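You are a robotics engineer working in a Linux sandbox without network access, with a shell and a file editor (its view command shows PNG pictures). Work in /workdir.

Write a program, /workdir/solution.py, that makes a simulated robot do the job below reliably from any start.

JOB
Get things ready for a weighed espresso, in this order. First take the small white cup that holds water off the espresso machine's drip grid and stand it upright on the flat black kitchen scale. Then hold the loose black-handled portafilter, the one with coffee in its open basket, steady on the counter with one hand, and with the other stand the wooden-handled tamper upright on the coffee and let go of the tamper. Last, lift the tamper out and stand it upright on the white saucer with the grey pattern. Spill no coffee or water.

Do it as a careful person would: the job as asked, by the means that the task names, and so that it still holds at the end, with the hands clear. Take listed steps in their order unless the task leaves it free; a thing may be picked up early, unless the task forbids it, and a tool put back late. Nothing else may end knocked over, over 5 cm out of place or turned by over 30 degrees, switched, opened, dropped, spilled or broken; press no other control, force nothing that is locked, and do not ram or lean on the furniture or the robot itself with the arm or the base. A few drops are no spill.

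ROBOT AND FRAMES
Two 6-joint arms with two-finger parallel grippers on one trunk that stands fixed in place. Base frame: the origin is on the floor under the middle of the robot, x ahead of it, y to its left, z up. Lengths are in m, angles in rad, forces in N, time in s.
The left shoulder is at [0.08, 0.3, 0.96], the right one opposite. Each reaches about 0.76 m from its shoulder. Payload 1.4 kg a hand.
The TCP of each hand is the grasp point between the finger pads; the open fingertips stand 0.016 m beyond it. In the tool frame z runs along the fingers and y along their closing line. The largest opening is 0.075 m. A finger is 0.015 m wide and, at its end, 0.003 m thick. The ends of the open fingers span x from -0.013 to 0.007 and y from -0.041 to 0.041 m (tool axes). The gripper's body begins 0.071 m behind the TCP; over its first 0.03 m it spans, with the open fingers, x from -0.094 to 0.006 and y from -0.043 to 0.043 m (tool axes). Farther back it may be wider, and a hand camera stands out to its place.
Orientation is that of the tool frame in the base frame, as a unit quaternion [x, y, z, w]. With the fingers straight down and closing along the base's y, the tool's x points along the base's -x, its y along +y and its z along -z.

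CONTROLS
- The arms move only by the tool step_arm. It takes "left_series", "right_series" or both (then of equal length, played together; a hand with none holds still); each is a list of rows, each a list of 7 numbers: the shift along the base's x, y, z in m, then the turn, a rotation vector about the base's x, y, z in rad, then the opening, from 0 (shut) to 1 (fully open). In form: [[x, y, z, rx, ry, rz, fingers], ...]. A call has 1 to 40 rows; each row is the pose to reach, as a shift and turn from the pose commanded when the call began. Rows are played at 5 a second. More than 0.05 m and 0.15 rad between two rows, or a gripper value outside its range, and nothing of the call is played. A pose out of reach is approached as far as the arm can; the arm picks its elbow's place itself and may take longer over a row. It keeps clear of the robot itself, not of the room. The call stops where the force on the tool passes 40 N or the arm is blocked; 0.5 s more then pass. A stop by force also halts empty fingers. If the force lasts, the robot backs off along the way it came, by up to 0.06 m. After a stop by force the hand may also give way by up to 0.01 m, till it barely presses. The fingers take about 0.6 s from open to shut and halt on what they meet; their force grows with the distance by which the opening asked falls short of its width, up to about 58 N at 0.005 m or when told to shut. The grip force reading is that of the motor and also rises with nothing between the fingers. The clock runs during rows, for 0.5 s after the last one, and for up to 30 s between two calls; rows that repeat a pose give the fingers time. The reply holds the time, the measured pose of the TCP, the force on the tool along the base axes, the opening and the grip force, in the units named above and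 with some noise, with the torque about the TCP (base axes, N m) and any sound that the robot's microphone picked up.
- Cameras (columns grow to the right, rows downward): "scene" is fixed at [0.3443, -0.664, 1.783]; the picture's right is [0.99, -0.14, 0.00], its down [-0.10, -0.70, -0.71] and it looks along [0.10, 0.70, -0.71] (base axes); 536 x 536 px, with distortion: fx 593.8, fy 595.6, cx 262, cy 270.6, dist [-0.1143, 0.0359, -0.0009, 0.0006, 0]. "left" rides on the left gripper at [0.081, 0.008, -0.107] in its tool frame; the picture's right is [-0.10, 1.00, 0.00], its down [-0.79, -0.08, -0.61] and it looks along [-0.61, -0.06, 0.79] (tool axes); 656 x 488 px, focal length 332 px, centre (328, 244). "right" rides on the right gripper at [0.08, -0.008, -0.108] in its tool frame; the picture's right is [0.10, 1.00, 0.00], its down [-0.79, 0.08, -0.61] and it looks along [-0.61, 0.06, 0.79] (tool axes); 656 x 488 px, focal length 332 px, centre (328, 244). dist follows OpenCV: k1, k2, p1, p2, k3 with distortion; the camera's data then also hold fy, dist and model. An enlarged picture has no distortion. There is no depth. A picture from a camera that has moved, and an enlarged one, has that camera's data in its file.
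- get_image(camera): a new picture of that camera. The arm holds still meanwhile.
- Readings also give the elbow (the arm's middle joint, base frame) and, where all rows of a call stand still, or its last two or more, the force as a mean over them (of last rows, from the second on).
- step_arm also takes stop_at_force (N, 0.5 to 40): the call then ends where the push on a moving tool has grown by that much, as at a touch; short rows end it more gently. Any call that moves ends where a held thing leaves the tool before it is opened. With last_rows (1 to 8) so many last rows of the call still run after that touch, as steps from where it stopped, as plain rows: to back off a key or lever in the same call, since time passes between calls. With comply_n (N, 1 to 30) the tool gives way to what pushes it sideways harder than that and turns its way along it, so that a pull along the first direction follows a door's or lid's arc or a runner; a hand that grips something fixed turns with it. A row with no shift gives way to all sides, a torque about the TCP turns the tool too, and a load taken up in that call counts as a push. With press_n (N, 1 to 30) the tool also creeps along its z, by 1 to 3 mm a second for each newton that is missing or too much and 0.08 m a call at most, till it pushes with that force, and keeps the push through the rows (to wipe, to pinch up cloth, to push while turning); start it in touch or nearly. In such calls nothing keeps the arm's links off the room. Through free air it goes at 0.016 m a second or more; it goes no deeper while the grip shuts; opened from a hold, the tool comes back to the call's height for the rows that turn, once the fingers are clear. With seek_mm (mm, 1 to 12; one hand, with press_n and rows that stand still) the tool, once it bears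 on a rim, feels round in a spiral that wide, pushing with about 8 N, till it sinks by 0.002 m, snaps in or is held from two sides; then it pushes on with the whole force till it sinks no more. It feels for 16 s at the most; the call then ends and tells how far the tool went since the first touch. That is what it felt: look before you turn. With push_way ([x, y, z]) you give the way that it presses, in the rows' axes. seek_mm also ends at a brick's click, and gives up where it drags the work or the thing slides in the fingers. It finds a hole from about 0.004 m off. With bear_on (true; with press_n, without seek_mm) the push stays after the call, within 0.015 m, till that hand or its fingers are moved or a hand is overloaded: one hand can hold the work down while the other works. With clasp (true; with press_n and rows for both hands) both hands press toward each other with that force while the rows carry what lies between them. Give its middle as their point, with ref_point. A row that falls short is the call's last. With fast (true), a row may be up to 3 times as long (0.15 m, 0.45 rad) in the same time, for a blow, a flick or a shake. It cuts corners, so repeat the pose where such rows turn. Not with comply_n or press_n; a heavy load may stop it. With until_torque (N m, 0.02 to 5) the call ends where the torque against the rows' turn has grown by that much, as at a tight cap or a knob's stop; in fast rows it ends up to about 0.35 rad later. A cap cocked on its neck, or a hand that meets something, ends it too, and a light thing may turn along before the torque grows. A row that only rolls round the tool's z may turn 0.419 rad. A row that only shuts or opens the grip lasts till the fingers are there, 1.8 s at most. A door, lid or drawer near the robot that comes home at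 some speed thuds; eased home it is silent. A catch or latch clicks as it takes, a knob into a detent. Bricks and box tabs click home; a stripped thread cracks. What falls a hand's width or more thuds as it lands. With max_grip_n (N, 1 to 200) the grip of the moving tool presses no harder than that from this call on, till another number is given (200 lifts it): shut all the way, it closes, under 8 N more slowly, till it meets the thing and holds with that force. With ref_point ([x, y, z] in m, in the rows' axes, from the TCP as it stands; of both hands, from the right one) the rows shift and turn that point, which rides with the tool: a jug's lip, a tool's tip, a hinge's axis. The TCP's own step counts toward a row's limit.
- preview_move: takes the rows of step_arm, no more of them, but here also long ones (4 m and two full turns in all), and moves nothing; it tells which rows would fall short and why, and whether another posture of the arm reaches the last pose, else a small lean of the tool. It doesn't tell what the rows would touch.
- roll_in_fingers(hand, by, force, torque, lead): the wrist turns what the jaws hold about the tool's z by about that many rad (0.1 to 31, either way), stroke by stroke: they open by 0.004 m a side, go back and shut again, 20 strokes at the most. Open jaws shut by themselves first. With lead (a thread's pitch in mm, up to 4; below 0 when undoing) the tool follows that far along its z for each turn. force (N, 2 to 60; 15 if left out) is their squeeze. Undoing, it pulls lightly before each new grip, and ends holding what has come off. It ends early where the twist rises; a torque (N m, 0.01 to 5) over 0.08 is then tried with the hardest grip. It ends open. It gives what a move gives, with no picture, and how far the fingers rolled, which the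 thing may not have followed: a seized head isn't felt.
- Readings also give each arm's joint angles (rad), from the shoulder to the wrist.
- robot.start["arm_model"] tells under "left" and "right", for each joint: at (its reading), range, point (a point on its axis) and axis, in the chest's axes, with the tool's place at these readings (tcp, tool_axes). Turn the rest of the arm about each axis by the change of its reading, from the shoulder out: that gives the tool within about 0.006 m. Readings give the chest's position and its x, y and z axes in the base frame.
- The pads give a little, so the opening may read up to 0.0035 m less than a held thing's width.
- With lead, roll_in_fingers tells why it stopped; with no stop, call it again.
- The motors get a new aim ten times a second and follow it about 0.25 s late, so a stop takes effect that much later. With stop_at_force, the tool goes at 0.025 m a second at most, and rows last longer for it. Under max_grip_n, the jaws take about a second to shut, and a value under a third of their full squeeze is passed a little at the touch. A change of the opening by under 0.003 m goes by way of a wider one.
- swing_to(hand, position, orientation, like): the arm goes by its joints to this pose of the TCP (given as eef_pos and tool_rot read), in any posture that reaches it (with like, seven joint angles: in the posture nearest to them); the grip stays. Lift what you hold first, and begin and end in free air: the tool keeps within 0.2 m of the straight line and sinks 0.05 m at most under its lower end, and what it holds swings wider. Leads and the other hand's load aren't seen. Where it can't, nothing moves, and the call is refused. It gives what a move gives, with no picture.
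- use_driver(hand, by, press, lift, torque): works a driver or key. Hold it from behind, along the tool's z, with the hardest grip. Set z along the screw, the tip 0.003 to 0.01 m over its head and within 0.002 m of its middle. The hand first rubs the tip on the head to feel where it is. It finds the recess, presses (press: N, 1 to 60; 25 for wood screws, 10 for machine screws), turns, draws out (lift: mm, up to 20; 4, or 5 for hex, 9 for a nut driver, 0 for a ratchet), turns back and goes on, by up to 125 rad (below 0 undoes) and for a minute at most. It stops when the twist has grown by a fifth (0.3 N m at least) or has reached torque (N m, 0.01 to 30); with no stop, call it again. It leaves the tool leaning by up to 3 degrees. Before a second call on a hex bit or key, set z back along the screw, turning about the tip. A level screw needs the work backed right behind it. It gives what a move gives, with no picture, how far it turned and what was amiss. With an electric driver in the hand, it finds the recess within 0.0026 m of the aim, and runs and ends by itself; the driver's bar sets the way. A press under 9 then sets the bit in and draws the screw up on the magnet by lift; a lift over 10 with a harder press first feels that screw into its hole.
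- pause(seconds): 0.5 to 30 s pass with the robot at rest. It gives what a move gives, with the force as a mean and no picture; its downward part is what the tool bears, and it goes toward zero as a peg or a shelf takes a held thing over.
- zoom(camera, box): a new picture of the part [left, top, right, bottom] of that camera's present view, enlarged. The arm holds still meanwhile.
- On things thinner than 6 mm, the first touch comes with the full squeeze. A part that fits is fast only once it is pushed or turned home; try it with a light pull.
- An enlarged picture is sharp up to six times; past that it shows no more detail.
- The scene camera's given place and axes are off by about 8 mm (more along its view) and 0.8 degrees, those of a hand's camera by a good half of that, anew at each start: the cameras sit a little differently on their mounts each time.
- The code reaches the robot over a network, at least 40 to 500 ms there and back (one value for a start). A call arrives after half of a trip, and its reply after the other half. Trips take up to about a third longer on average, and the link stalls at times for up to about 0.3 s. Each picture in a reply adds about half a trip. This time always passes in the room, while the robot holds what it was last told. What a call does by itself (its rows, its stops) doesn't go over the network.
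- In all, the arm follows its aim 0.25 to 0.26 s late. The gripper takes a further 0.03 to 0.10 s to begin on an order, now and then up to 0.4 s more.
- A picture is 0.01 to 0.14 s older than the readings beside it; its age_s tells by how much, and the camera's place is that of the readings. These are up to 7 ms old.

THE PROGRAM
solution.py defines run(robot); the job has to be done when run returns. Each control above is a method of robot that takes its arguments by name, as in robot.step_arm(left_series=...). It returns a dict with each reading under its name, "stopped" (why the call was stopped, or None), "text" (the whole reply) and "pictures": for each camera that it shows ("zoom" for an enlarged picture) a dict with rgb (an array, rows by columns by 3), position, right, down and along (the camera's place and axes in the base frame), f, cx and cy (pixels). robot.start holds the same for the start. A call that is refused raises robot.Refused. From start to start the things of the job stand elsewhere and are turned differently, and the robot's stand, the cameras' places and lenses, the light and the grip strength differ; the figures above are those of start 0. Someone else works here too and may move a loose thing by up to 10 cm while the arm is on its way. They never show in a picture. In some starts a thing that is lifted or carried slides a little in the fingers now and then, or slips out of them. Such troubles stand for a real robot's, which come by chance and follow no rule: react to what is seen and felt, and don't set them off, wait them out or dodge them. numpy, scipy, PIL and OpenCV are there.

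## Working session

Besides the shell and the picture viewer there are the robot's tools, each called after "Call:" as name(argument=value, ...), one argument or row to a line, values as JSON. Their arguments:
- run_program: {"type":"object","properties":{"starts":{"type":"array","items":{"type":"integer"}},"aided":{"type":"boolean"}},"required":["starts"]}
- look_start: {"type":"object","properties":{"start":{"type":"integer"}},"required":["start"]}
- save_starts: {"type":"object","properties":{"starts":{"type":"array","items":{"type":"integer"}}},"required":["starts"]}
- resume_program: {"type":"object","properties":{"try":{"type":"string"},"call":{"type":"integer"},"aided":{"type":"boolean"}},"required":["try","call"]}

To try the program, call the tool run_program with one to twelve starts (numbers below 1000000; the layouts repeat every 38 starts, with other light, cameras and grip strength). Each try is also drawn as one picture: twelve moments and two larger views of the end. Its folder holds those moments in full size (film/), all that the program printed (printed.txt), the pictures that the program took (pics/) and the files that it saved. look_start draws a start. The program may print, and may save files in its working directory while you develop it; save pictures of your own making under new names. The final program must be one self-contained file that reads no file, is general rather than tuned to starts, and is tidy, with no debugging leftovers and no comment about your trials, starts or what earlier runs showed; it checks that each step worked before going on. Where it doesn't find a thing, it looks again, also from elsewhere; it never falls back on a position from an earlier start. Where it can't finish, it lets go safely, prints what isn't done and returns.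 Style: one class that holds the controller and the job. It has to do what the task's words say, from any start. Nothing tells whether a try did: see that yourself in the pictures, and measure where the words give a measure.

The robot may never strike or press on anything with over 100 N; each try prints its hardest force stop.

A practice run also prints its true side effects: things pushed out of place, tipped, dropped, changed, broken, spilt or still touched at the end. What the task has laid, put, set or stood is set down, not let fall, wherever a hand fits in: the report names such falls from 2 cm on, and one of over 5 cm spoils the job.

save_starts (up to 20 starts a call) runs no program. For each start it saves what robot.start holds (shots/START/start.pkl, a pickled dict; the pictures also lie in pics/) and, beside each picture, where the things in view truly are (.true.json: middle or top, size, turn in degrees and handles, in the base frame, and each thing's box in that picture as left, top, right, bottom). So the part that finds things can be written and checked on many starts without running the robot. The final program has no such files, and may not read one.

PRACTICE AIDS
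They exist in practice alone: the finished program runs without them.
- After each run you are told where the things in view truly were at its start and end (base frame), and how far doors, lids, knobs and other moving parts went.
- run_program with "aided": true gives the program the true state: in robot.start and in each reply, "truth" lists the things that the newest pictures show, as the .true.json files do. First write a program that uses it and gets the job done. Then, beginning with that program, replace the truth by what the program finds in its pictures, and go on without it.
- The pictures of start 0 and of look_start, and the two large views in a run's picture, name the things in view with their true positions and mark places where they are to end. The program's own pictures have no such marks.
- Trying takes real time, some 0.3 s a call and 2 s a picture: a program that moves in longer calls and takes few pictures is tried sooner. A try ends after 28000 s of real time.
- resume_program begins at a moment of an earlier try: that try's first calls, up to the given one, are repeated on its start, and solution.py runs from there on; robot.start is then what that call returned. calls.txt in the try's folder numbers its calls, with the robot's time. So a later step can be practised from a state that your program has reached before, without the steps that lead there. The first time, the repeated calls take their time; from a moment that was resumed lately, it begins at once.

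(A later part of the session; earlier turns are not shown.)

View /tmp/a.png

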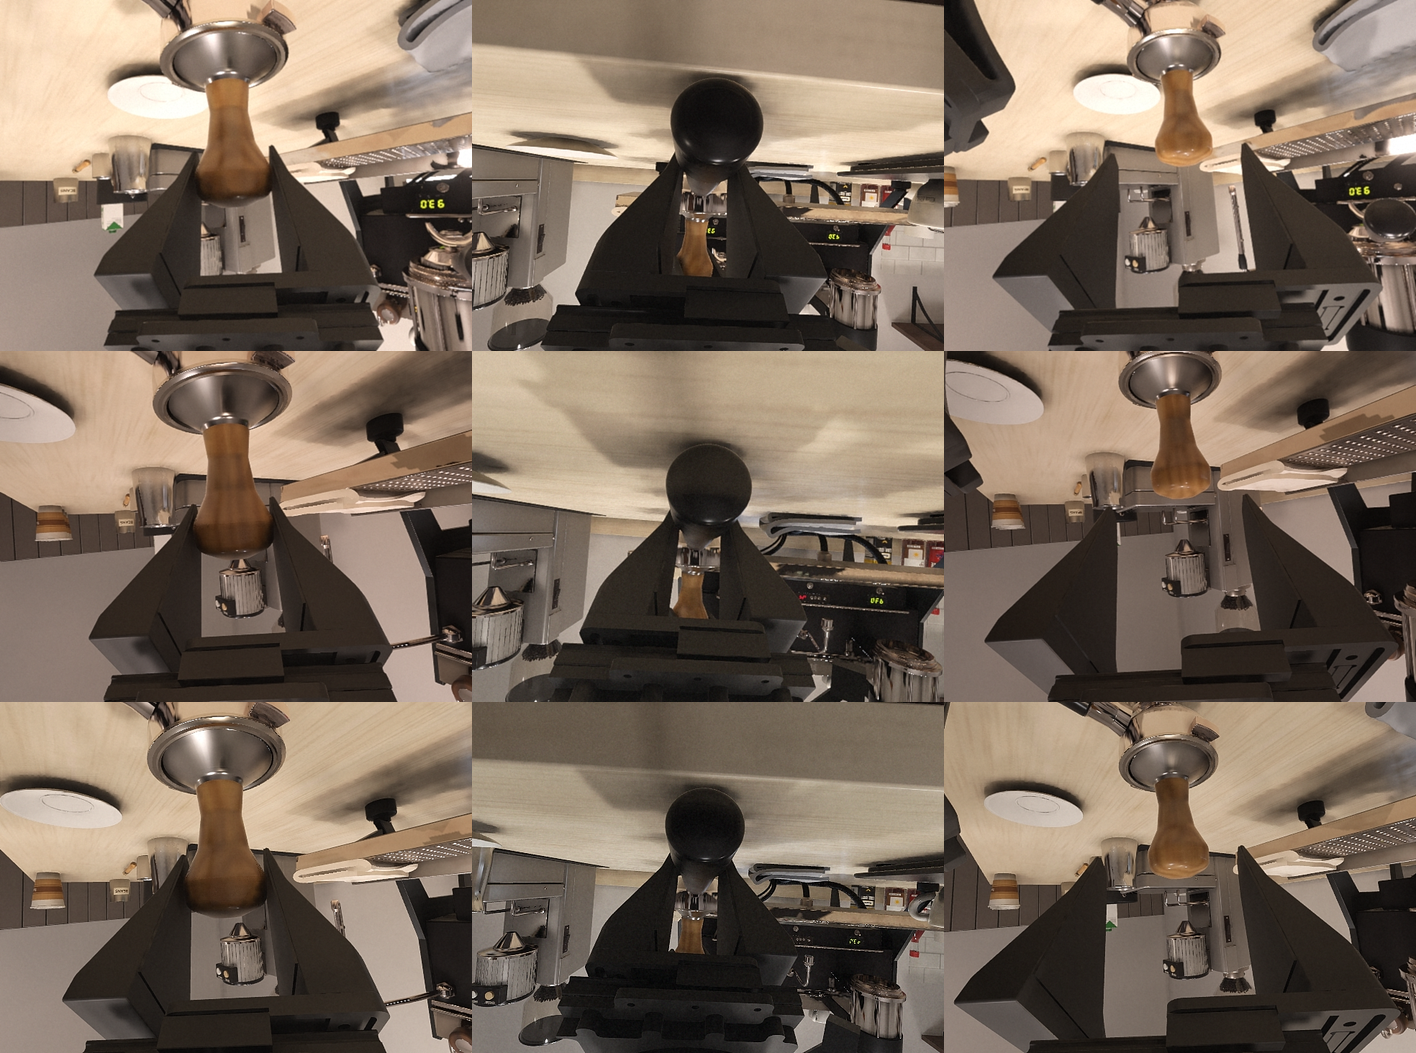

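View /tmp/b.png

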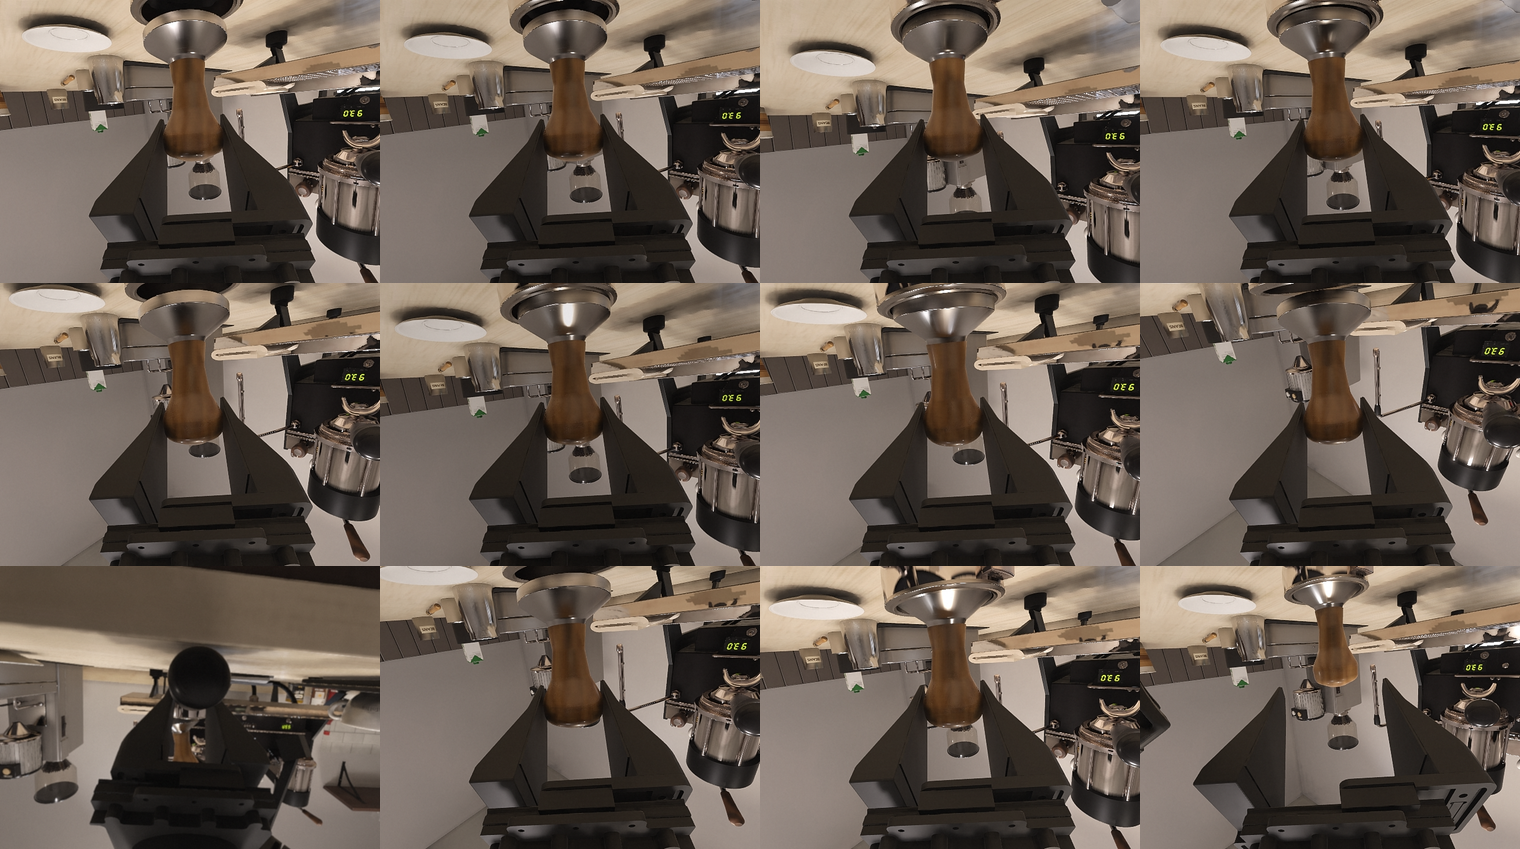

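Call:
run_program(
  starts=[340,341,342,343,344,346,348,350,354,356,359,363],
)

```text
start 340: the program ran to its end; ended at 502 s after 197 calls; force stops 0; side effects: none; picture: runs/044_start340/film.png
truly, at the start (base frame, m): espresso cup middle [0.772, -0.163, 1.032], turned -98.0 degrees; kitchen scale pan top [0.478, -0.12, 0.923], turned -90.0 degrees; portafilter middle [0.55, -0.398, 0.938], turned 80.0 degrees; tamper middle [0.37, -0.283, 0.948], turned -19.0 degrees; left portafilter top [0.48, -0.386, 0.955], turned 80.0 degrees; saucer middle [0.525, -0.556, 0.913], turned -110.0 degrees; tea towel middle [0.425, 0.461, 0.908], its own corners [[0.339, 0.349, 0.906], [0.346, 0.348, 0.908], [0.344, 0.357, 0.909], [0.342, 0.358, 0.911]], 26% lying open; kitchen scale tare button middle [0.374, -0.175, 0.924], slid to -0.0 (shut 0.0, open 0.002); top barista drawers barista drawer middle [0.55, 0.28, 0.779], slid to 0.0 (shut 0.0, open 0.475); kitchen scale middle [0.46, -0.12, 0.914], turned -90.0 degrees; wooden tray middle [0.7, 0.43, 0.925], turned 0.0 degrees
truly, at the end (base frame, m): espresso cup middle [0.494, -0.126, 0.95], turned -77.0 degrees; kitchen scale pan top [0.478, -0.12, 0.923], turned -90.0 degrees; portafilter middle [0.538, -0.416, 0.938], turned 87.0 degrees; tamper middle [0.52, -0.553, 0.953], turned -61.0 degrees; left portafilter top [0.467, -0.412, 0.955], turned 87.0 degrees; saucer middle [0.525, -0.556, 0.913], turned -110.0 degrees; kitchen scale tare button middle [0.374, -0.175, 0.924], slid to -0.0 (shut 0.0, open 0.002); kitchen scale middle [0.46, -0.12, 0.914], turned -90.0 degrees
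truly, parts that move: kitchen scale tare button slides from 0 (shut) to 2 (open) mm: -0 at the start, -0 to -0 on the way, -0 at the end; top barista drawers barista drawer slides from 0 (shut) to 475 (open) mm: 0 at the start, 0 to 0 on the way, 0 at the end; hot water spout turns from -24 (shut) to 24 (open) degrees: 0 at the start, 0 to 0 on the way, 0 at the end; left brew lever turns from -28 (shut) to 28 (open) degrees: -28 at the start, -28 to -28 on the way, -28 at the end; right brew lever turns from -28 (shut) to 28 (open) degrees: -28 at the start, -28 to -28 on the way, -28 at the end; left temperature up key slides from 0 (shut) to 1 (open) mm: -0 at the start, -0 to -0 on the way, -0 at the end; left group heater switch turns from 20 (shut) to -20 (open) degrees: -20 at the start, -20 to -20 on the way, -20 at the end; left temperature down key slides from 0 (shut) to 1 (open) mm: -0 at the start, -0 to -0 on the way, -0 at the end

start 341: the program ran to its end; ended at 274 s after 126 calls; force stops 0; side effects: none; picture: runs/044_start341/film.png
truly, at the start (base frame, m): espresso cup middle [0.772, 0.337, 1.032], turned -98.0 degrees; kitchen scale pan top [0.478, 0.38, 0.923], turned -90.0 degrees; portafilter middle [0.473, 0.048, 0.938], turned -68.0 degrees; tamper middle [0.526, 0.238, 0.948], turned -170.0 degrees; left portafilter top [0.539, 0.074, 0.955], turned -68.0 degrees; saucer middle [0.458, -0.128, 0.913], turned -141.0 degrees; kitchen scale tare button middle [0.374, 0.325, 0.924], slid to -0.0 (shut 0.0, open 0.002); kitchen scale middle [0.46, 0.38, 0.914], turned -90.0 degrees; dosing cup middle [0.6, -0.48, 0.935], turned -90.0 degrees; dry rag middle [0.668, 0.231, 0.917], its own corners [[0.611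, 0.29, 0.908], [0.607, 0.28, 0.914], [0.591, 0.269, 0.915], [0.612, 0.289, 0.924]], 29% lying open; steel milk jug middle [0.598, -0.33, 0.96], turned -95.0 degrees; portafilter middle [0.714, 0.182, 1.123], turned -100.0 degrees
truly, at the end (base frame, m): espresso cup middle [0.489, 0.374, 0.95], turned -18.0 degrees; kitchen scale pan top [0.478, 0.38, 0.923], turned -90.0 degrees; portafilter middle [0.473, 0.048, 0.938], turned -68.0 degrees; tamper middle [0.458, -0.125, 0.953], turned 150.0 degrees; left portafilter top [0.539, 0.074, 0.955], turned -68.0 degrees; saucer middle [0.458, -0.128, 0.913], turned -141.0 degrees; kitchen scale tare button middle [0.374, 0.325, 0.924], slid to -0.0 (shut 0.0, open 0.002); kitchen scale middle [0.46, 0.38, 0.914], turned -90.0 degrees; dosing cup middle [0.6, -0.48, 0.935], turned -90.0 degrees; steel milk jug middle [0.598, -0.33, 0.96], turned -95.0 degrees; grinder brush middle [0.585, -0.64, 0.914], turned -87.0 degrees; paper cup middle [0.37, -0.82, 0.961], turned -90.0 degrees
truly, parts that move: kitchen scale tare button slides from 0 (shut) to 2 (open) mm: -0 at the start, -0 to -0 on the way, -0 at the end; hot water spout turns from -24 (shut) to 24 (open) degrees: 0 at the start, 0 to 0 on the way, 0 at the end; left brew lever turns from -28 (shut) to 28 (open) degrees: -28 at the start, -28 to -28 on the way, -28 at the end; right brew lever turns from -28 (shut) to 28 (open) degrees: -28 at the start, -28 to -28 on the way, -28 at the end; main switch turns from -35 (shut) to 35 (open) degrees: 35 at the start, 35 to 35 on the way, 35 at the end; boiler down key slides from 0 (shut) to 1 (open) mm: -0 at the start, -0 to -0 on the way, -0 at the end; boiler up key slides from 0 (shut) to 1 (open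) mm: -0 at the start, -0 to -0 on the way, -0 at the end; boiler set key slides from 0 (shut) to 1 (open) mm: -0 at the start, -0 to -0 on the way, -0 at the end

start 342: the program ran to its end; ended at 433 s after 173 calls; force stops 0; side effects: none; picture: runs/044_start342/film.png
truly, at the start (base frame, m): espresso cup middle [0.772, 0.237, 1.032], turned -98.0 degrees; kitchen scale pan top [0.478, 0.28, 0.923], turned -90.0 degrees; portafilter middle [0.581, 0.0, 0.938], turned 92.0 degrees; tamper middle [0.452, 0.105, 0.948], turned 127.0 degrees; left portafilter top [0.51, -0.002, 0.955], turned 92.0 degrees; saucer middle [0.446, -0.167, 0.913], turned 158.0 degrees; kitchen scale tare button middle [0.374, 0.225, 0.924], slid to -0.0 (shut 0.0, open 0.002); kitchen scale middle [0.46, 0.28, 0.914], turned -90.0 degrees; steel milk jug middle [0.598, -0.43, 0.96], turned -95.0 degrees; dosing cup middle [0.6, -0.58, 0.935], turned -90.0 degrees; dry rag middle [0.668, 0.131, 0.917], its own corners [[0.611, 0.19, 0.908], [0.607, 0.18, 0.914], [0.591, 0.169, 0.915], [0.612, 0.189, 0.924]], 29% lying open
truly, at the end (base frame, m): espresso cup middle [0.479, 0.266, 0.95], turned -98.0 degrees; kitchen scale pan top [0.478, 0.28, 0.923], turned -90.0 degrees; portafilter middle [0.569, 0.011, 0.938], turned 84.0 degrees; tamper middle [0.448, -0.173, 0.953], turned 116.0 degrees; left portafilter top [0.499, 0.019, 0.955], turned 84.0 degrees; saucer middle [0.446, -0.167, 0.913], turned 158.0 degrees; kitchen scale tare button middle [0.374, 0.225, 0.924], slid to -0.0 (shut 0.0, open 0.002); kitchen scale middle [0.46, 0.28, 0.914], turned -90.0 degrees; steel milk jug middle [0.598, -0.43, 0.96], turned -95.0 degrees; dosing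 cup middle [0.6, -0.58, 0.935], turned -90.0 degrees
truly, parts that move: kitchen scale tare button slides from 0 (shut) to 2 (open) mm: -0 at the start, -0 to -0 on the way, -0 at the end; hot water spout turns from -24 (shut) to 24 (open) degrees: 0 at the start, 0 to 0 on the way, 0 at the end; left brew lever turns from -28 (shut) to 28 (open) degrees: -28 at the start, -28 to -28 on the way, -28 at the end; right brew lever turns from -28 (shut) to 28 (open) degrees: -28 at the start, -28 to -28 on the way, -28 at the end; left temperature up key slides from 0 (shut) to 1 (open) mm: -0 at the start, -0 to -0 on the way, -0 at the end; left group heater switch turns from 20 (shut) to -20 (open) degrees: -20 at the start, -20 to -20 on the way, -20 at the end; left temperature down key slides from 0 (shut) to 1 (open) mm: -0 at the start, -0 to -0 on the way, -0 at the end; right group heater switch turns from 20 (shut) to -20 (open) degrees: -20 at the start, -20 to -20 on the way, -20 at the end

start 343: the program ran to its end; ended at 503 s after 185 calls; force stops 0; side effects: none; picture: runs/044_start343/film.png
truly, at the start (base frame, m): espresso cup middle [0.772, -0.063, 1.032], turned -98.0 degrees; kitchen scale pan top [0.478, -0.02, 0.923], turned -90.0 degrees; portafilter middle [0.41, -0.3, 0.938], turned -90.0 degrees; tamper middle [0.492, -0.176, 0.948], turned -92.0 degrees; left portafilter top [0.481, -0.3, 0.955], turned -90.0 degrees; saucer middle [0.432, -0.456, 0.913], turned -101.0 degrees; tea towel middle [0.425, 0.561, 0.908], its own corners [[0.339, 0.449, 0.906], [0.346, 0.448, 0.908], [0.344, 0.457, 0.909], [0.342, 0.458, 0.911]], 26% lying open; top barista drawers barista drawer middle [0.55, 0.38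, 0.779], slid to 0.0 (shut 0.0, open 0.475); kitchen scale middle [0.46, -0.02, 0.914], turned -90.0 degrees; kitchen scale tare button middle [0.374, -0.075, 0.924], slid to -0.0 (shut 0.0, open 0.002)
truly, at the end (base frame, m): espresso cup middle [0.484, -0.032, 0.95], turned -73.0 degrees; portafilter middle [0.41, -0.3, 0.938], turned -90.0 degrees; tamper middle [0.427, -0.453, 0.953], turned -91.0 degrees; left portafilter top [0.481, -0.3, 0.955], turned -90.0 degrees; saucer middle [0.432, -0.456, 0.913], turned -101.0 degrees; kitchen scale tare button middle [0.374, -0.075, 0.924], slid to -0.0 (shut 0.0, open 0.002)
truly, parts that move: top barista drawers barista drawer slides from 0 (shut) to 475 (open) mm: 0 at the start, 0 to 0 on the way, 0 at the end; kitchen scale tare button slides from 0 (shut) to 2 (open) mm: -0 at the start, -0 to -0 on the way, -0 at the end; hot water spout turns from -24 (shut) to 24 (open) degrees: 0 at the start, 0 to 0 on the way, 0 at the end; right brew lever turns from -28 (shut) to 28 (open) degrees: -28 at the start, -28 to -28 on the way, -28 at the end; left brew lever turns from -28 (shut) to 28 (open) degrees: -28 at the start, -28 to -28 on the way, -28 at the end; boiler set key slides from 0 (shut) to 1 (open) mm: -0 at the start, -0 to -0 on the way, -0 at the end; right group heater switch turns from 20 (shut) to -20 (open) degrees: -20 at the start, -20 to -20 on the way, -20 at the end; pressure needle turns from -135 (shut) to 135 (open) degrees: -17 at the start, -17 to -17 on the way, -17 at the end
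Trouble with standing the tamper on the coffee: the right hand has no room to take the tamper.

start 344: the program ran to its end; ended at 345 s after 157 calls; force stops 0; side effects: none; picture: runs/044_start344/film.png
truly, at the start (base frame, m): espresso cup middle [0.772, 0.337, 1.032], turned -98.0 degrees; kitchen scale pan top [0.478, 0.38, 0.923], turned -90.0 degrees; portafilter middle [0.514, 0.067, 0.938], turned 3.0 degrees; tamper middle [0.398, 0.234, 0.948], turned -61.0 degrees; left portafilter top [0.511, 0.138, 0.955], turned 3.0 degrees; saucer middle [0.448, -0.158, 0.913], turned 23.0 degrees; kitchen scale tare button middle [0.374, 0.325, 0.924], slid to -0.0 (shut 0.0, open 0.002); kitchen scale middle [0.46, 0.38, 0.914], turned -90.0 degrees; dosing cup middle [0.6, -0.48, 0.935], turned -90.0 degrees; dry rag middle [0.668, 0.231, 0.917], its own corners [[0.611, 0.29, 0.908], [0.607, 0.28, 0.914], [0.591, 0.269, 0.915], [0.612, 0.289, 0.924]], 29% lying open; steel milk jug middle [0.598, -0.33, 0.96], turned -95.0 degrees; paper cup middle [0.37, -0.82, 0.961], turned -90.0 degrees; grinder brush middle [0.585, -0.64, 0.914], turned -87.0 degrees; portafilter middle [0.714, 0.182, 1.123], turned -100.0 degrees
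truly, at the end (base frame, m): espresso cup middle [0.481, 0.367, 0.95], turned -85.0 degrees; kitchen scale pan top [0.478, 0.38, 0.923], turned -90.0 degrees; portafilter middle [0.514, 0.067, 0.938], turned 2.0 degrees; tamper middle [0.446, -0.157, 0.953], turned -101.0 degrees; left portafilter top [0.511, 0.138, 0.955], turned 2.0 degrees; saucer middle [0.448, -0.158, 0.913], turned 23.0 degrees; kitchen scale tare button middle [0.374, 0.325, 0.924], slid to -0.0 (shut 0.0, open 0.002); kitchen scale middle [0.46, 0.38, 0.914], turned -90.0 degrees; steel milk jug middle [0.598, -0.33, 0.96], turned -95.0 degrees; dosing cup middle [0.6, -0.48, 0.935], turned -90.0 degrees; grinder brush middle [0.585, -0.64, 0.914], turned -87.0 degrees
truly, parts that move: kitchen scale tare button slides from 0 (shut) to 2 (open) mm: -0 at the start, -0 to -0 on the way, -0 at the end; hot water spout turns from -24 (shut) to 24 (open) degrees: 0 at the start, 0 to 0 on the way, 0 at the end; left brew lever turns from -28 (shut) to 28 (open) degrees: -28 at the start, -28 to -28 on the way, -28 at the end; right brew lever turns from -28 (shut) to 28 (open) degrees: -28 at the start, -28 to -28 on the way, -28 at the end; left temperature up key slides from 0 (shut) to 1 (open) mm: -0 at the start, -0 to -0 on the way, -0 at the end; left group heater switch turns from 20 (shut) to -20 (open) degrees: -20 at the start, -20 to -20 on the way, -20 at the end; left temperature down key slides from 0 (shut) to 1 (open) mm: -0 at the start, -0 to -0 on the way, -0 at the end; right group heater switch turns from 20 (shut) to -20 (open) degrees: -20 at the start, -20 to -20 on the way, -20 at the end
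Trouble with standing the tamper on the coffee: the tamper is not where it was.

start 346: the program ran to its end; ended at 390 s after 167 calls; force stops 0; side effects: none; picture: runs/044_start346/film.png
truly, at the start (base frame, m): espresso cup middle [0.772, 0.137, 1.032], turned -98.0 degrees; kitchen scale pan top [0.478, 0.18, 0.923], turned -90.0 degrees; portafilter middle [0.41, -0.1, 0.938], turned -90.0 degrees; tamper middle [0.437, 0.005, 0.948], turned 10.0 degrees; left portafilter top [0.481, -0.1, 0.955], turned -90.0 degrees; saucer middle [0.369, -0.224, 0.913], turned -4.0 degrees; kitchen scale tare button middle [0.374, 0.125, 0.924], slid to -0.0 (shut 0.0, open 0.002); kitchen scale middle [0.46, 0.18, 0.914], turned -90.0 degrees; steel milk jug middle [0.598, -0.53, 0.96], turned -95.0 degrees; dosing cup middle [0.6, -0.68, 0.935], turned -90.0 degrees; top barista drawers barista drawer middle [0.55, 0.58, 0.779], slid to 0.0 (shut 0.0, open 0.475)
truly, at the end (base frame, m): espresso cup middle [0.49, 0.17, 0.95], turned -49.0 degrees; kitchen scale pan top [0.478, 0.18, 0.923], turned -90.0 degrees; portafilter middle [0.41, -0.101, 0.938], turned -89.0 degrees; tamper middle [0.363, -0.222, 0.953], turned 32.0 degrees; left portafilter top [0.481, -0.1, 0.955], turned -89.0 degrees; saucer middle [0.369, -0.224, 0.913], turned -4.0 degrees; steel milk jug middle [0.598, -0.53, 0.96], turned -95.0 degrees; kitchen scale middle [0.46, 0.18, 0.914], turned -90.0 degrees; kitchen scale tare button middle [0.374, 0.125, 0.924], slid to -0.0 (shut 0.0, open 0.002); tea towel middle [0.425, 0.761, 0.908], its own corners [[0.339, 0.649, 0.906], [0.346, 0.648, 0.908], [0.344, 0.657, 0.909], [0.342, 0.658, 0.911]], 26%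 lying open
truly, parts that move: kitchen scale tare button slides from 0 (shut) to 2 (open) mm: -0 at the start, -0 to -0 on the way, -0 at the end; top barista drawers barista drawer slides from 0 (shut) to 475 (open) mm: 0 at the start, 0 to 0 on the way, 0 at the end; hot water spout turns from -24 (shut) to 24 (open) degrees: 0 at the start, 0 to 0 on the way, 0 at the end; left brew lever turns from -28 (shut) to 28 (open) degrees: -28 at the start, -28 to -28 on the way, -28 at the end; right brew lever turns from -28 (shut) to 28 (open) degrees: -28 at the start, -28 to -28 on the way, -28 at the end; main switch turns from -35 (shut) to 35 (open) degrees: 35 at the start, 35 to 35 on the way, 35 at the end; boiler down key slides from 0 (shut) to 1 (open) mm: -0 at the start, -0 to -0 on the way, -0 at the end; left temperature up key slides from 0 (shut) to 1 (open) mm: -0 at the start, -0 to -0 on the way, -0 at the end
Trouble with standing the tamper on the saucer: the saucer is not to be seen.

start 348: the program ran to its end; ended at 533 s after 223 calls; force stops 0; side effects: none; picture: runs/044_start348/film.png
truly, at the start (base frame, m): espresso cup middle [0.772, 0.137, 1.032], turned -98.0 degrees; kitchen scale pan top [0.478, 0.18, 0.923], turned -90.0 degrees; portafilter middle [0.489, -0.114, 0.938], turned 92.0 degrees; tamper middle [0.539, -0.013, 0.948], turned -14.0 degrees; left portafilter top [0.418, -0.116, 0.955], turned 92.0 degrees; saucer middle [0.508, -0.272, 0.913], turned -76.0 degrees; kitchen scale tare button middle [0.374, 0.125, 0.924], slid to -0.0 (shut 0.0, open 0.002); kitchen scale middle [0.46, 0.18, 0.914], turned -90.0 degrees; steel milk jug middle [0.598, -0.53, 0.96], turned -95.0 degrees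; dosing cup middle [0.6, -0.68, 0.935], turned -90.0 degrees; top barista drawers barista drawer middle [0.55, 0.58, 0.779], slid to 0.0 (shut 0.0, open 0.475)
truly, at the end (base frame, m): espresso cup middle [0.49, 0.174, 0.95], turned -51.0 degrees; kitchen scale pan top [0.478, 0.18, 0.923], turned -90.0 degrees; portafilter middle [0.494, -0.118, 0.938], turned 92.0 degrees; tamper middle [0.504, -0.272, 0.955], turned -49.0 degrees; left portafilter top [0.423, -0.12, 0.955], turned 92.0 degrees; saucer middle [0.508, -0.272, 0.913], turned -76.0 degrees; kitchen scale middle [0.46, 0.18, 0.914], turned -90.0 degrees; steel milk jug middle [0.598, -0.53, 0.96], turned -95.0 degrees; tea towel middle [0.425, 0.761, 0.908], its own corners [[0.339, 0.649, 0.906], [0.346, 0.648, 0.908], [0.344, 0.657, 0.909], [0.342, 0.658, 0.911]], 26% lying open
truly, parts that move: kitchen scale tare button slides from 0 (shut) to 2 (open) mm: -0 at the start, -0 to -0 on the way, -0 at the end; top barista drawers barista drawer slides from 0 (shut) to 475 (open) mm: 0 at the start, 0 to 0 on the way, 0 at the end; hot water spout turns from -24 (shut) to 24 (open) degrees: 0 at the start, 0 to 0 on the way, 0 at the end; left brew lever turns from -28 (shut) to 28 (open) degrees: -28 at the start, -28 to -28 on the way, -28 at the end; right brew lever turns from -28 (shut) to 28 (open) degrees: -28 at the start, -28 to -28 on the way, -28 at the end; main switch turns from -35 (shut) to 35 (open) degrees: 35 at the start, 35 to 35 on the way, 35 at the end; left temperature up key slides from 0 (shut) to 1 (open) mm: -0 at the start, -0 to -0 on the way, -0 at the end; left group heater switch turns from 20 (shut) to -20 (open) degrees: -20 at the start, -20 to -20 on the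 way, -20 at the end
Trouble with standing the tamper on the coffee: the right arm was stopped in row 20 (right hand): the held thing left the tool; the commanded pose is now the measured one.
Trouble with standing the tamper on the coffee: the left arm was stopped in row 10 (left hand): the held thing left the tool; the commanded pose is now the measured one.

start 350: the program ran to its end; ended at 569 s after 200 calls; force stops 0; side effects: tamper tipped; tamper was let fall 2 cm into its place; picture: runs/044_start350/film.png
truly, at the start (base frame, m): espresso cup middle [0.772, 0.137, 1.032], turned -98.0 degrees; kitchen scale pan top [0.478, 0.18, 0.923], turned -90.0 degrees; portafilter middle [0.466, -0.155, 0.938], turned 110.0 degrees; tamper middle [0.469, -0.016, 0.948], turned 151.0 degrees; left portafilter top [0.399, -0.179, 0.955], turned 110.0 degrees; saucer middle [0.395, -0.347, 0.913], turned 10.0 degrees; kitchen scale tare button middle [0.374, 0.125, 0.924], slid to -0.0 (shut 0.0, open 0.002); kitchen scale middle [0.46, 0.18, 0.914], turned -90.0 degrees; steel milk jug middle [0.598, -0.53, 0.96], turned -95.0 degrees; dosing cup middle [0.6, -0.68, 0.935], turned -90.0 degrees; top barista drawers barista drawer middle [0.55, 0.58, 0.779], slid to 0.0 (shut 0.0, open 0.475)
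truly, at the end (base frame, m): espresso cup middle [0.486, 0.171, 0.95], turned -49.0 degrees; kitchen scale pan top [0.478, 0.18, 0.923], turned -90.0 degrees; portafilter middle [0.444, -0.126, 0.938], turned 77.0 degrees; tamper middle [0.495, -0.176, 0.93], turned -111.0 degrees; left portafilter top [0.376, -0.11, 0.955], turned 77.0 degrees; saucer middle [0.395, -0.347, 0.913], turned 10.0 degrees; kitchen scale middle [0.46, 0.18, 0.914], turned -90.0 degrees; kitchen scale tare button middle [0.374, 0.125, 0.924], slid to -0.0 (shut 0.0, open 0.002); steel milk jug middle [0.598, -0.53, 0.96], turned -95.0 degrees; tea towel middle [0.425, 0.761, 0.908], its own corners [[0.339, 0.649, 0.906], [0.346, 0.648, 0.908], [0.344, 0.657, 0.909], [0.342, 0.658, 0.911]], 26% lying open
truly, parts that move: kitchen scale tare button slides from 0 (shut) to 2 (open) mm: -0 at the start, -0 to -0 on the way, -0 at the end; top barista drawers barista drawer slides from 0 (shut) to 475 (open) mm: 0 at the start, 0 to 0 on the way, 0 at the end; hot water spout turns from -24 (shut) to 24 (open) degrees: 0 at the start, 0 to 0 on the way, 0 at the end; left brew lever turns from -28 (shut) to 28 (open) degrees: -28 at the start, -28 to -28 on the way, -28 at the end; right brew lever turns from -28 (shut) to 28 (open) degrees: -28 at the start, -28 to -28 on the way, -28 at the end; left temperature up key slides from 0 (shut) to 1 (open) mm: -0 at the start, -0 to -0 on the way, -0 at the end; left group heater switch turns from 20 (shut) to -20 (open) degrees: -20 at the start, -20 to -20 on the way, -20 at the end; left temperature down key slides from 0 (shut) to 1 (open) mm: -0 at the start, -0 to -0 on the way, -0 at the end
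Trouble with standing the tamper on the coffee: the right arm was stopped in row 19 (right hand): the held thing left the tool; the commanded pose is now the measured one.
Trouble with standing the tamper on the saucer: the left arm was stopped in row 15 (left hand): the held thing left the tool; the commanded pose is now the measured one.
Trouble with standing the tamper on the saucer: the right hand has no room to take the toppled tamper.
Trouble with standing the tamper on the saucer: the right hand has no room to take the toppled tamper.
Trouble with standing the tamper on the saucer: the right hand has no room to take the toppled tamper.
Trouble with standing the tamper on the saucer: the right hand has no room to take the toppled tamper.
Trouble with standing the tamper on the saucer: the right hand has no room to take the toppled tamper.
Trouble with standing the tamper on the saucer: the right hand has no room to take the toppled tamper.
Not done: standing the tamper on the saucer.
Not done: putting the portafilter back.

start 354: the program ran to its end; ended at 448 s after 206 calls; force stops 0; side effects: none; picture: runs/044_start354/film.png
truly, at the start (base frame, m): espresso cup middle [0.772, -0.063, 1.032], turned -98.0 degrees; kitchen scale pan top [0.478, -0.02, 0.923], turned -90.0 degrees; portafilter middle [0.523, -0.335, 0.938], turned 0.0 degrees; tamper middle [0.504, -0.157, 0.948], turned -8.0 degrees; left portafilter top [0.523, -0.264, 0.955], turned 0.0 degrees; saucer middle [0.384, -0.507, 0.913], turned 125.0 degrees; tea towel middle [0.425, 0.561, 0.908], its own corners [[0.339, 0.449, 0.906], [0.346, 0.448, 0.908], [0.344, 0.457, 0.909], [0.342, 0.458, 0.911]], 26% lying open; top barista drawers barista drawer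 middle [0.55, 0.38, 0.779], slid to 0.0 (shut 0.0, open 0.475); kitchen scale middle [0.46, -0.02, 0.914], turned -90.0 degrees; kitchen scale tare button middle [0.374, -0.075, 0.924], slid to -0.0 (shut 0.0, open 0.002)
truly, at the end (base frame, m): espresso cup middle [0.487, -0.032, 0.95], turned -66.0 degrees; kitchen scale pan top [0.478, -0.02, 0.923], turned -90.0 degrees; portafilter middle [0.529, -0.335, 0.938], turned 2.0 degrees; tamper middle [0.386, -0.507, 0.953], turned -73.0 degrees; left portafilter top [0.527, -0.264, 0.955], turned 2.0 degrees; saucer middle [0.384, -0.507, 0.913], turned 125.0 degrees; kitchen scale tare button middle [0.374, -0.075, 0.924], slid to -0.0 (shut 0.0, open 0.002)
truly, parts that move: top barista drawers barista drawer slides from 0 (shut) to 475 (open) mm: 0 at the start, 0 to 0 on the way, 0 at the end; kitchen scale tare button slides from 0 (shut) to 2 (open) mm: -0 at the start, -0 to -0 on the way, -0 at the end; hot water spout turns from -24 (shut) to 24 (open) degrees: 0 at the start, 0 to 0 on the way, 0 at the end; right brew lever turns from -28 (shut) to 28 (open) degrees: -28 at the start, -28 to -28 on the way, -28 at the end; left brew lever turns from -28 (shut) to 28 (open) degrees: -28 at the start, -28 to -28 on the way, -28 at the end; steam wand turns from 0 (shut) to 30 (open) degrees: -0 at the start, -0 to -0 on the way, -0 at the end; left temperature up key slides from 0 (shut) to 1 (open) mm: -0 at the start, -0 to -0 on the way, -0 at the end; left group heater switch turns from 20 (shut) to -20 (open) degrees: -20 at the start, -20 to -20 on the way, -20 at the end

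start 356: the program ran to its end; ended at 506 s after 204 calls; force stops 0; side effects: none; picture: runs/044_start356/film.png
truly, at the start (base frame, m): espresso cup middle [0.772, 0.237, 1.032], turned -98.0 degrees; kitchen scale pan top [0.478, 0.28, 0.923], turned -90.0 degrees; portafilter middle [0.565, -0.021, 0.938], turned 93.0 degrees; tamper middle [0.353, 0.107, 0.948], turned -54.0 degrees; left portafilter top [0.494, -0.024, 0.955], turned 93.0 degrees; saucer middle [0.534, -0.227, 0.913], turned -36.0 degrees; kitchen scale tare button middle [0.374, 0.225, 0.924], slid to -0.0 (shut 0.0, open 0.002); kitchen scale middle [0.46, 0.28, 0.914], turned -90.0 degrees; steel milk jug middle [0.598, -0.43, 0.96], turned -95.0 degrees; dosing cup middle [0.6, -0.58, 0.935], turned -90.0 degrees; dry rag middle [0.668, 0.131, 0.917], its own corners [[0.611, 0.19, 0.908], [0.607, 0.18, 0.914], [0.591, 0.169, 0.915], [0.612, 0.189, 0.924]], 29% lying open
truly, at the end (base frame, m): espresso cup middle [0.489, 0.273, 0.95], turned -39.0 degrees; kitchen scale pan top [0.478, 0.28, 0.923], turned -90.0 degrees; portafilter middle [0.568, -0.022, 0.938], turned 94.0 degrees; tamper middle [0.531, -0.228, 0.953], turned -72.0 degrees; left portafilter top [0.498, -0.026, 0.955], turned 94.0 degrees; saucer middle [0.534, -0.227, 0.913], turned -36.0 degrees; kitchen scale tare button middle [0.374, 0.225, 0.924], slid to -0.0 (shut 0.0, open 0.002); kitchen scale middle [0.46, 0.28, 0.914], turned -90.0 degrees; steel milk jug middle [0.598, -0.43, 0.96], turned -95.0 degrees; dosing cup middle [0.6, -0.58, 0.935], turned -90.0 degrees
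truly, parts that move: kitchen scale tare button slides from 0 (shut) to 2 (open) mm: -0 at the start, -0 to -0 on the way, -0 at the end; hot water spout turns from -24 (shut) to 24 (open) degrees: 0 at the start, 0 to 0 on the way, 0 at the end; hot water switch turns from 20 (shut) to -20 (open) degrees: 20 at the start, 20 to 20 on the way, 20 at the end; left brew lever turns from -28 (shut) to 28 (open) degrees: -28 at the start, -28 to -28 on the way, -28 at the end; right brew lever turns from -28 (shut) to 28 (open) degrees: -28 at the start, -28 to -28 on the way, -28 at the end; boiler down key slides from 0 (shut) to 1 (open) mm: -0 at the start, -0 to -0 on the way, -0 at the end; boiler up key slides from 0 (shut) to 1 (open) mm: -0 at the start, -0 to -0 on the way, -0 at the end; left temperature up key slides from 0 (shut) to 1 (open) mm: -0 at the start, -0 to -0 on the way, -0 at the end
Trouble with standing the tamper on the saucer: the left hand has no room to set the tamper down.
Trouble with standing the tamper on the saucer: the tamper is not where it was.

start 359: the program ran to its end; ended at 414 s after 187 calls; force stops 0; side effects: none; picture: runs/044_start359/film.png
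truly, at the start (base frame, m): espresso cup middle [0.772, -0.363, 1.032], turned -98.0 degrees; kitchen scale pan top [0.478, -0.32, 0.923], turned -90.0 degrees; portafilter middle [0.44, -0.676, 0.938], turned 86.0 degrees; tamper middle [0.339, -0.506, 0.948], turned 97.0 degrees; left portafilter top [0.369, -0.671, 0.955], turned 86.0 degrees; saucer middle [0.443, -0.865, 0.913], turned 79.0 degrees; tea towel middle [0.425, 0.261, 0.908], its own corners [[0.339, 0.149, 0.906], [0.346, 0.148, 0.908], [0.344, 0.157, 0.909], [0.342, 0.158, 0.911]], 26% lying open; kitchen scale middle [0.46, -0.32, 0.914], turned -90.0 degrees; top barista drawers barista drawer middle [0.55, 0.08, 0.779], slid to 0.0 (shut 0.0, open 0.475); wooden tray middle [0.7, 0.23, 0.925], turned 0.0 degrees; dry rag middle [0.668, -0.469, 0.917], its own corners [[0.611, -0.41, 0.908], [0.607, -0.42, 0.914], [0.591, -0.431, 0.915], [0.612, -0.411, 0.924]], 29% lying open
truly, at the end (base frame, m): espresso cup middle [0.492, -0.329, 0.95], turned -33.0 degrees; kitchen scale pan top [0.478, -0.32, 0.923], turned -90.0 degrees; portafilter middle [0.443, -0.673, 0.938], turned 85.0 degrees; tamper middle [0.443, -0.87, 0.953], turned 76.0 degrees; left portafilter top [0.372, -0.667, 0.955], turned 85.0 degrees; saucer middle [0.443, -0.865, 0.913], turned 79.0 degrees; kitchen scale tare button middle [0.374, -0.375, 0.924], slid to -0.0 (shut 0.0, open 0.002); kitchen scale middle [0.46, -0.32, 0.914], turned -90.0 degrees; tea towel middle [0.425, 0.261, 0.908], its own corners [[0.339, 0.149, 0.906], [0.346, 0.148, 0.908], [0.344, 0.157, 0.909], [0.342, 0.158, 0.911]], 26% lying open
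truly, parts that move: top barista drawers barista drawer slides from 0 (shut) to 475 (open) mm: 0 at the start, 0 to 0 on the way, 0 at the end; kitchen scale tare button slides from 0 (shut) to 2 (open) mm: -0 at the start, -0 to -0 on the way, -0 at the end; hot water spout turns from -24 (shut) to 24 (open) degrees: 0 at the start, 0 to 0 on the way, 0 at the end; left brew lever turns from -28 (shut) to 28 (open) degrees: -28 at the start, -28 to -28 on the way, -28 at the end; right brew lever turns from -28 (shut) to 28 (open) degrees: -28 at the start, -28 to -28 on the way, -28 at the end; left temperature up key slides from 0 (shut) to 1 (open) mm: -0 at the start, -0 to -0 on the way, -0 at the end; left group heater switch turns from 20 (shut) to -20 (open) degrees: -20 at the start, -20 to -20 on the way, -20 at the end; left temperature down key slides from 0 (shut) to 1 (open) mm: -0 at the start, -0 to -0 on the way, -0 at the end

start 363: the program ran to its end; ended at 554 s after 230 calls; force stops 0; side effects: none; picture: runs/044_start363/film.png
truly, at the start (base frame, m): espresso cup middle [0.772, 0.137, 1.032], turned -98.0 degrees; kitchen scale pan top [0.478, 0.18, 0.923], turned -90.0 degrees; portafilter middle [0.489, -0.148, 0.938], turned -58.0 degrees; tamper middle [0.437, -0.003, 0.948], turned 118.0 degrees; left portafilter top [0.548, -0.111, 0.955], turned -58.0 degrees; saucer middle [0.521, -0.356, 0.913], turned -98.0 degrees; kitchen scale tare button middle [0.374, 0.125, 0.924], slid to -0.0 (shut 0.0, open 0.002); kitchen scale middle [0.46, 0.18, 0.914], turned -90.0 degrees; steel milk jug middle [0.598, -0.53, 0.96], turned -95.0 degrees; top barista drawers barista drawer middle [0.55, 0.58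, 0.779], slid to 0.0 (shut 0.0, open 0.475)
truly, at the end (base frame, m): espresso cup middle [0.491, 0.174, 0.95], turned -49.0 degrees; kitchen scale pan top [0.478, 0.18, 0.923], turned -90.0 degrees; portafilter middle [0.479, -0.152, 0.938], turned -58.0 degrees; tamper middle [0.522, -0.355, 0.953], turned 132.0 degrees; left portafilter top [0.539, -0.115, 0.955], turned -58.0 degrees; saucer middle [0.52, -0.356, 0.913], turned -98.0 degrees; kitchen scale middle [0.46, 0.18, 0.914], turned -90.0 degrees; kitchen scale tare button middle [0.374, 0.125, 0.924], slid to -0.0 (shut 0.0, open 0.002); steel milk jug middle [0.598, -0.53, 0.96], turned -95.0 degrees; tea towel middle [0.425, 0.761, 0.908], its own corners [[0.339, 0.649, 0.906], [0.346, 0.648, 0.908], [0.344, 0.657, 0.909], [0.342, 0.658, 0.911]], 26% lying open
truly, parts that move: kitchen scale tare button slides from 0 (shut) to 2 (open) mm: -0 at the start, -0 to -0 on the way, -0 at the end; top barista drawers barista drawer slides from 0 (shut) to 475 (open) mm: 0 at the start, 0 to 0 on the way, 0 at the end; hot water spout turns from -24 (shut) to 24 (open) degrees: 0 at the start, 0 to 0 on the way, 0 at the end; left brew lever turns from -28 (shut) to 28 (open) degrees: -28 at the start, -28 to -28 on the way, -28 at the end; right brew lever turns from -28 (shut) to 28 (open) degrees: -28 at the start, -28 to -28 on the way, -28 at the end; main switch turns from -35 (shut) to 35 (open) degrees: 35 at the start, 35 to 35 on the way, 35 at the end; boiler down key slides from 0 (shut) to 1 (open) mm: -0 at the start, -0 to -0 on the way, -0 at the end; left temperature up key slides from 0 (shut) to 1 (open) mm: -0 at the start, -0 to -0 on the way, -0 at the end
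Trouble with standing the tamper on the coffee: the tamper is not where it was.
Trouble with standing the tamper on the saucer: the left arm was stopped in row 18 (left hand): the held thing left the tool; the commanded pose is now the measured one.
```

```bash
cd /workdir; cmp solution.py bak/solution_v3.py && echo same; cat /tmp/chk.py; python /tmp/chk.py 044; ls runs | tail -30
```

```text
same
import sys,json,glob,os,re,numpy as np
sys.path.insert(0,'/workdir'); from mont import mont
from PIL import Image,ImageDraw
A=[]
for d in sorted(glob.glob('/workdir/runs/%s_*'%sys.argv[1])):
    P=[(int(os.path.basename(f)[:3]),f[:-5].split('_')[-1],np.array(json.load(open(f))['position']),f[:-5]+'.png') for f in sorted(glob.glob(d+'/pics/*.json'))]
    P=[p for p in P if p[1]!='scene']; c=[]
    for a,b,e in zip(P,P[1:],P[2:]):
        if a[1]==b[1]==e[1] and np.linalg.norm(a[2]-b[2])<.022 and b[0]-a[0]>=3 and b[2][2]>1.025 and .04<np.linalg.norm(e[2]-b[2])<.07 and e[2][2]>b[2][2]+.02 and e[0]-b[0]<=5: c.append(e)
    print(d[-3:],[e[0] for e in c],end='; ')
    for e in c[:1]:
        im=Image.open(e[3]).convert('RGB').crop((100,0,556,340)); ImageDraw.Draw(im).text((5,5),d[-3:],fill=(255,0,0),font_size=28); A.append(np.array(im))
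mont(A,'/tmp/a.png',4,.8)
340 [168, 200]; 341 [119]; 342 [152]; 343 []; 344 [155]; 346 [118]; 348 [181]; 350 [144]; 354 [154]; 356 [146]; 359 [152]; 363 [167]; 040_start321
040_start327
041_start316
041_start318
042_start322
042_start326
043_start328
043_start329
043_start330
043_start331
043_start332
043_start333
043_start334
043_start335
043_start336
043_start337
043_start338
043_start339
044_start340
044_start341
044_start342
044_start343
044_start344
044_start346
044_start348
044_start350
044_start354
044_start356
044_start359
044_start363
```

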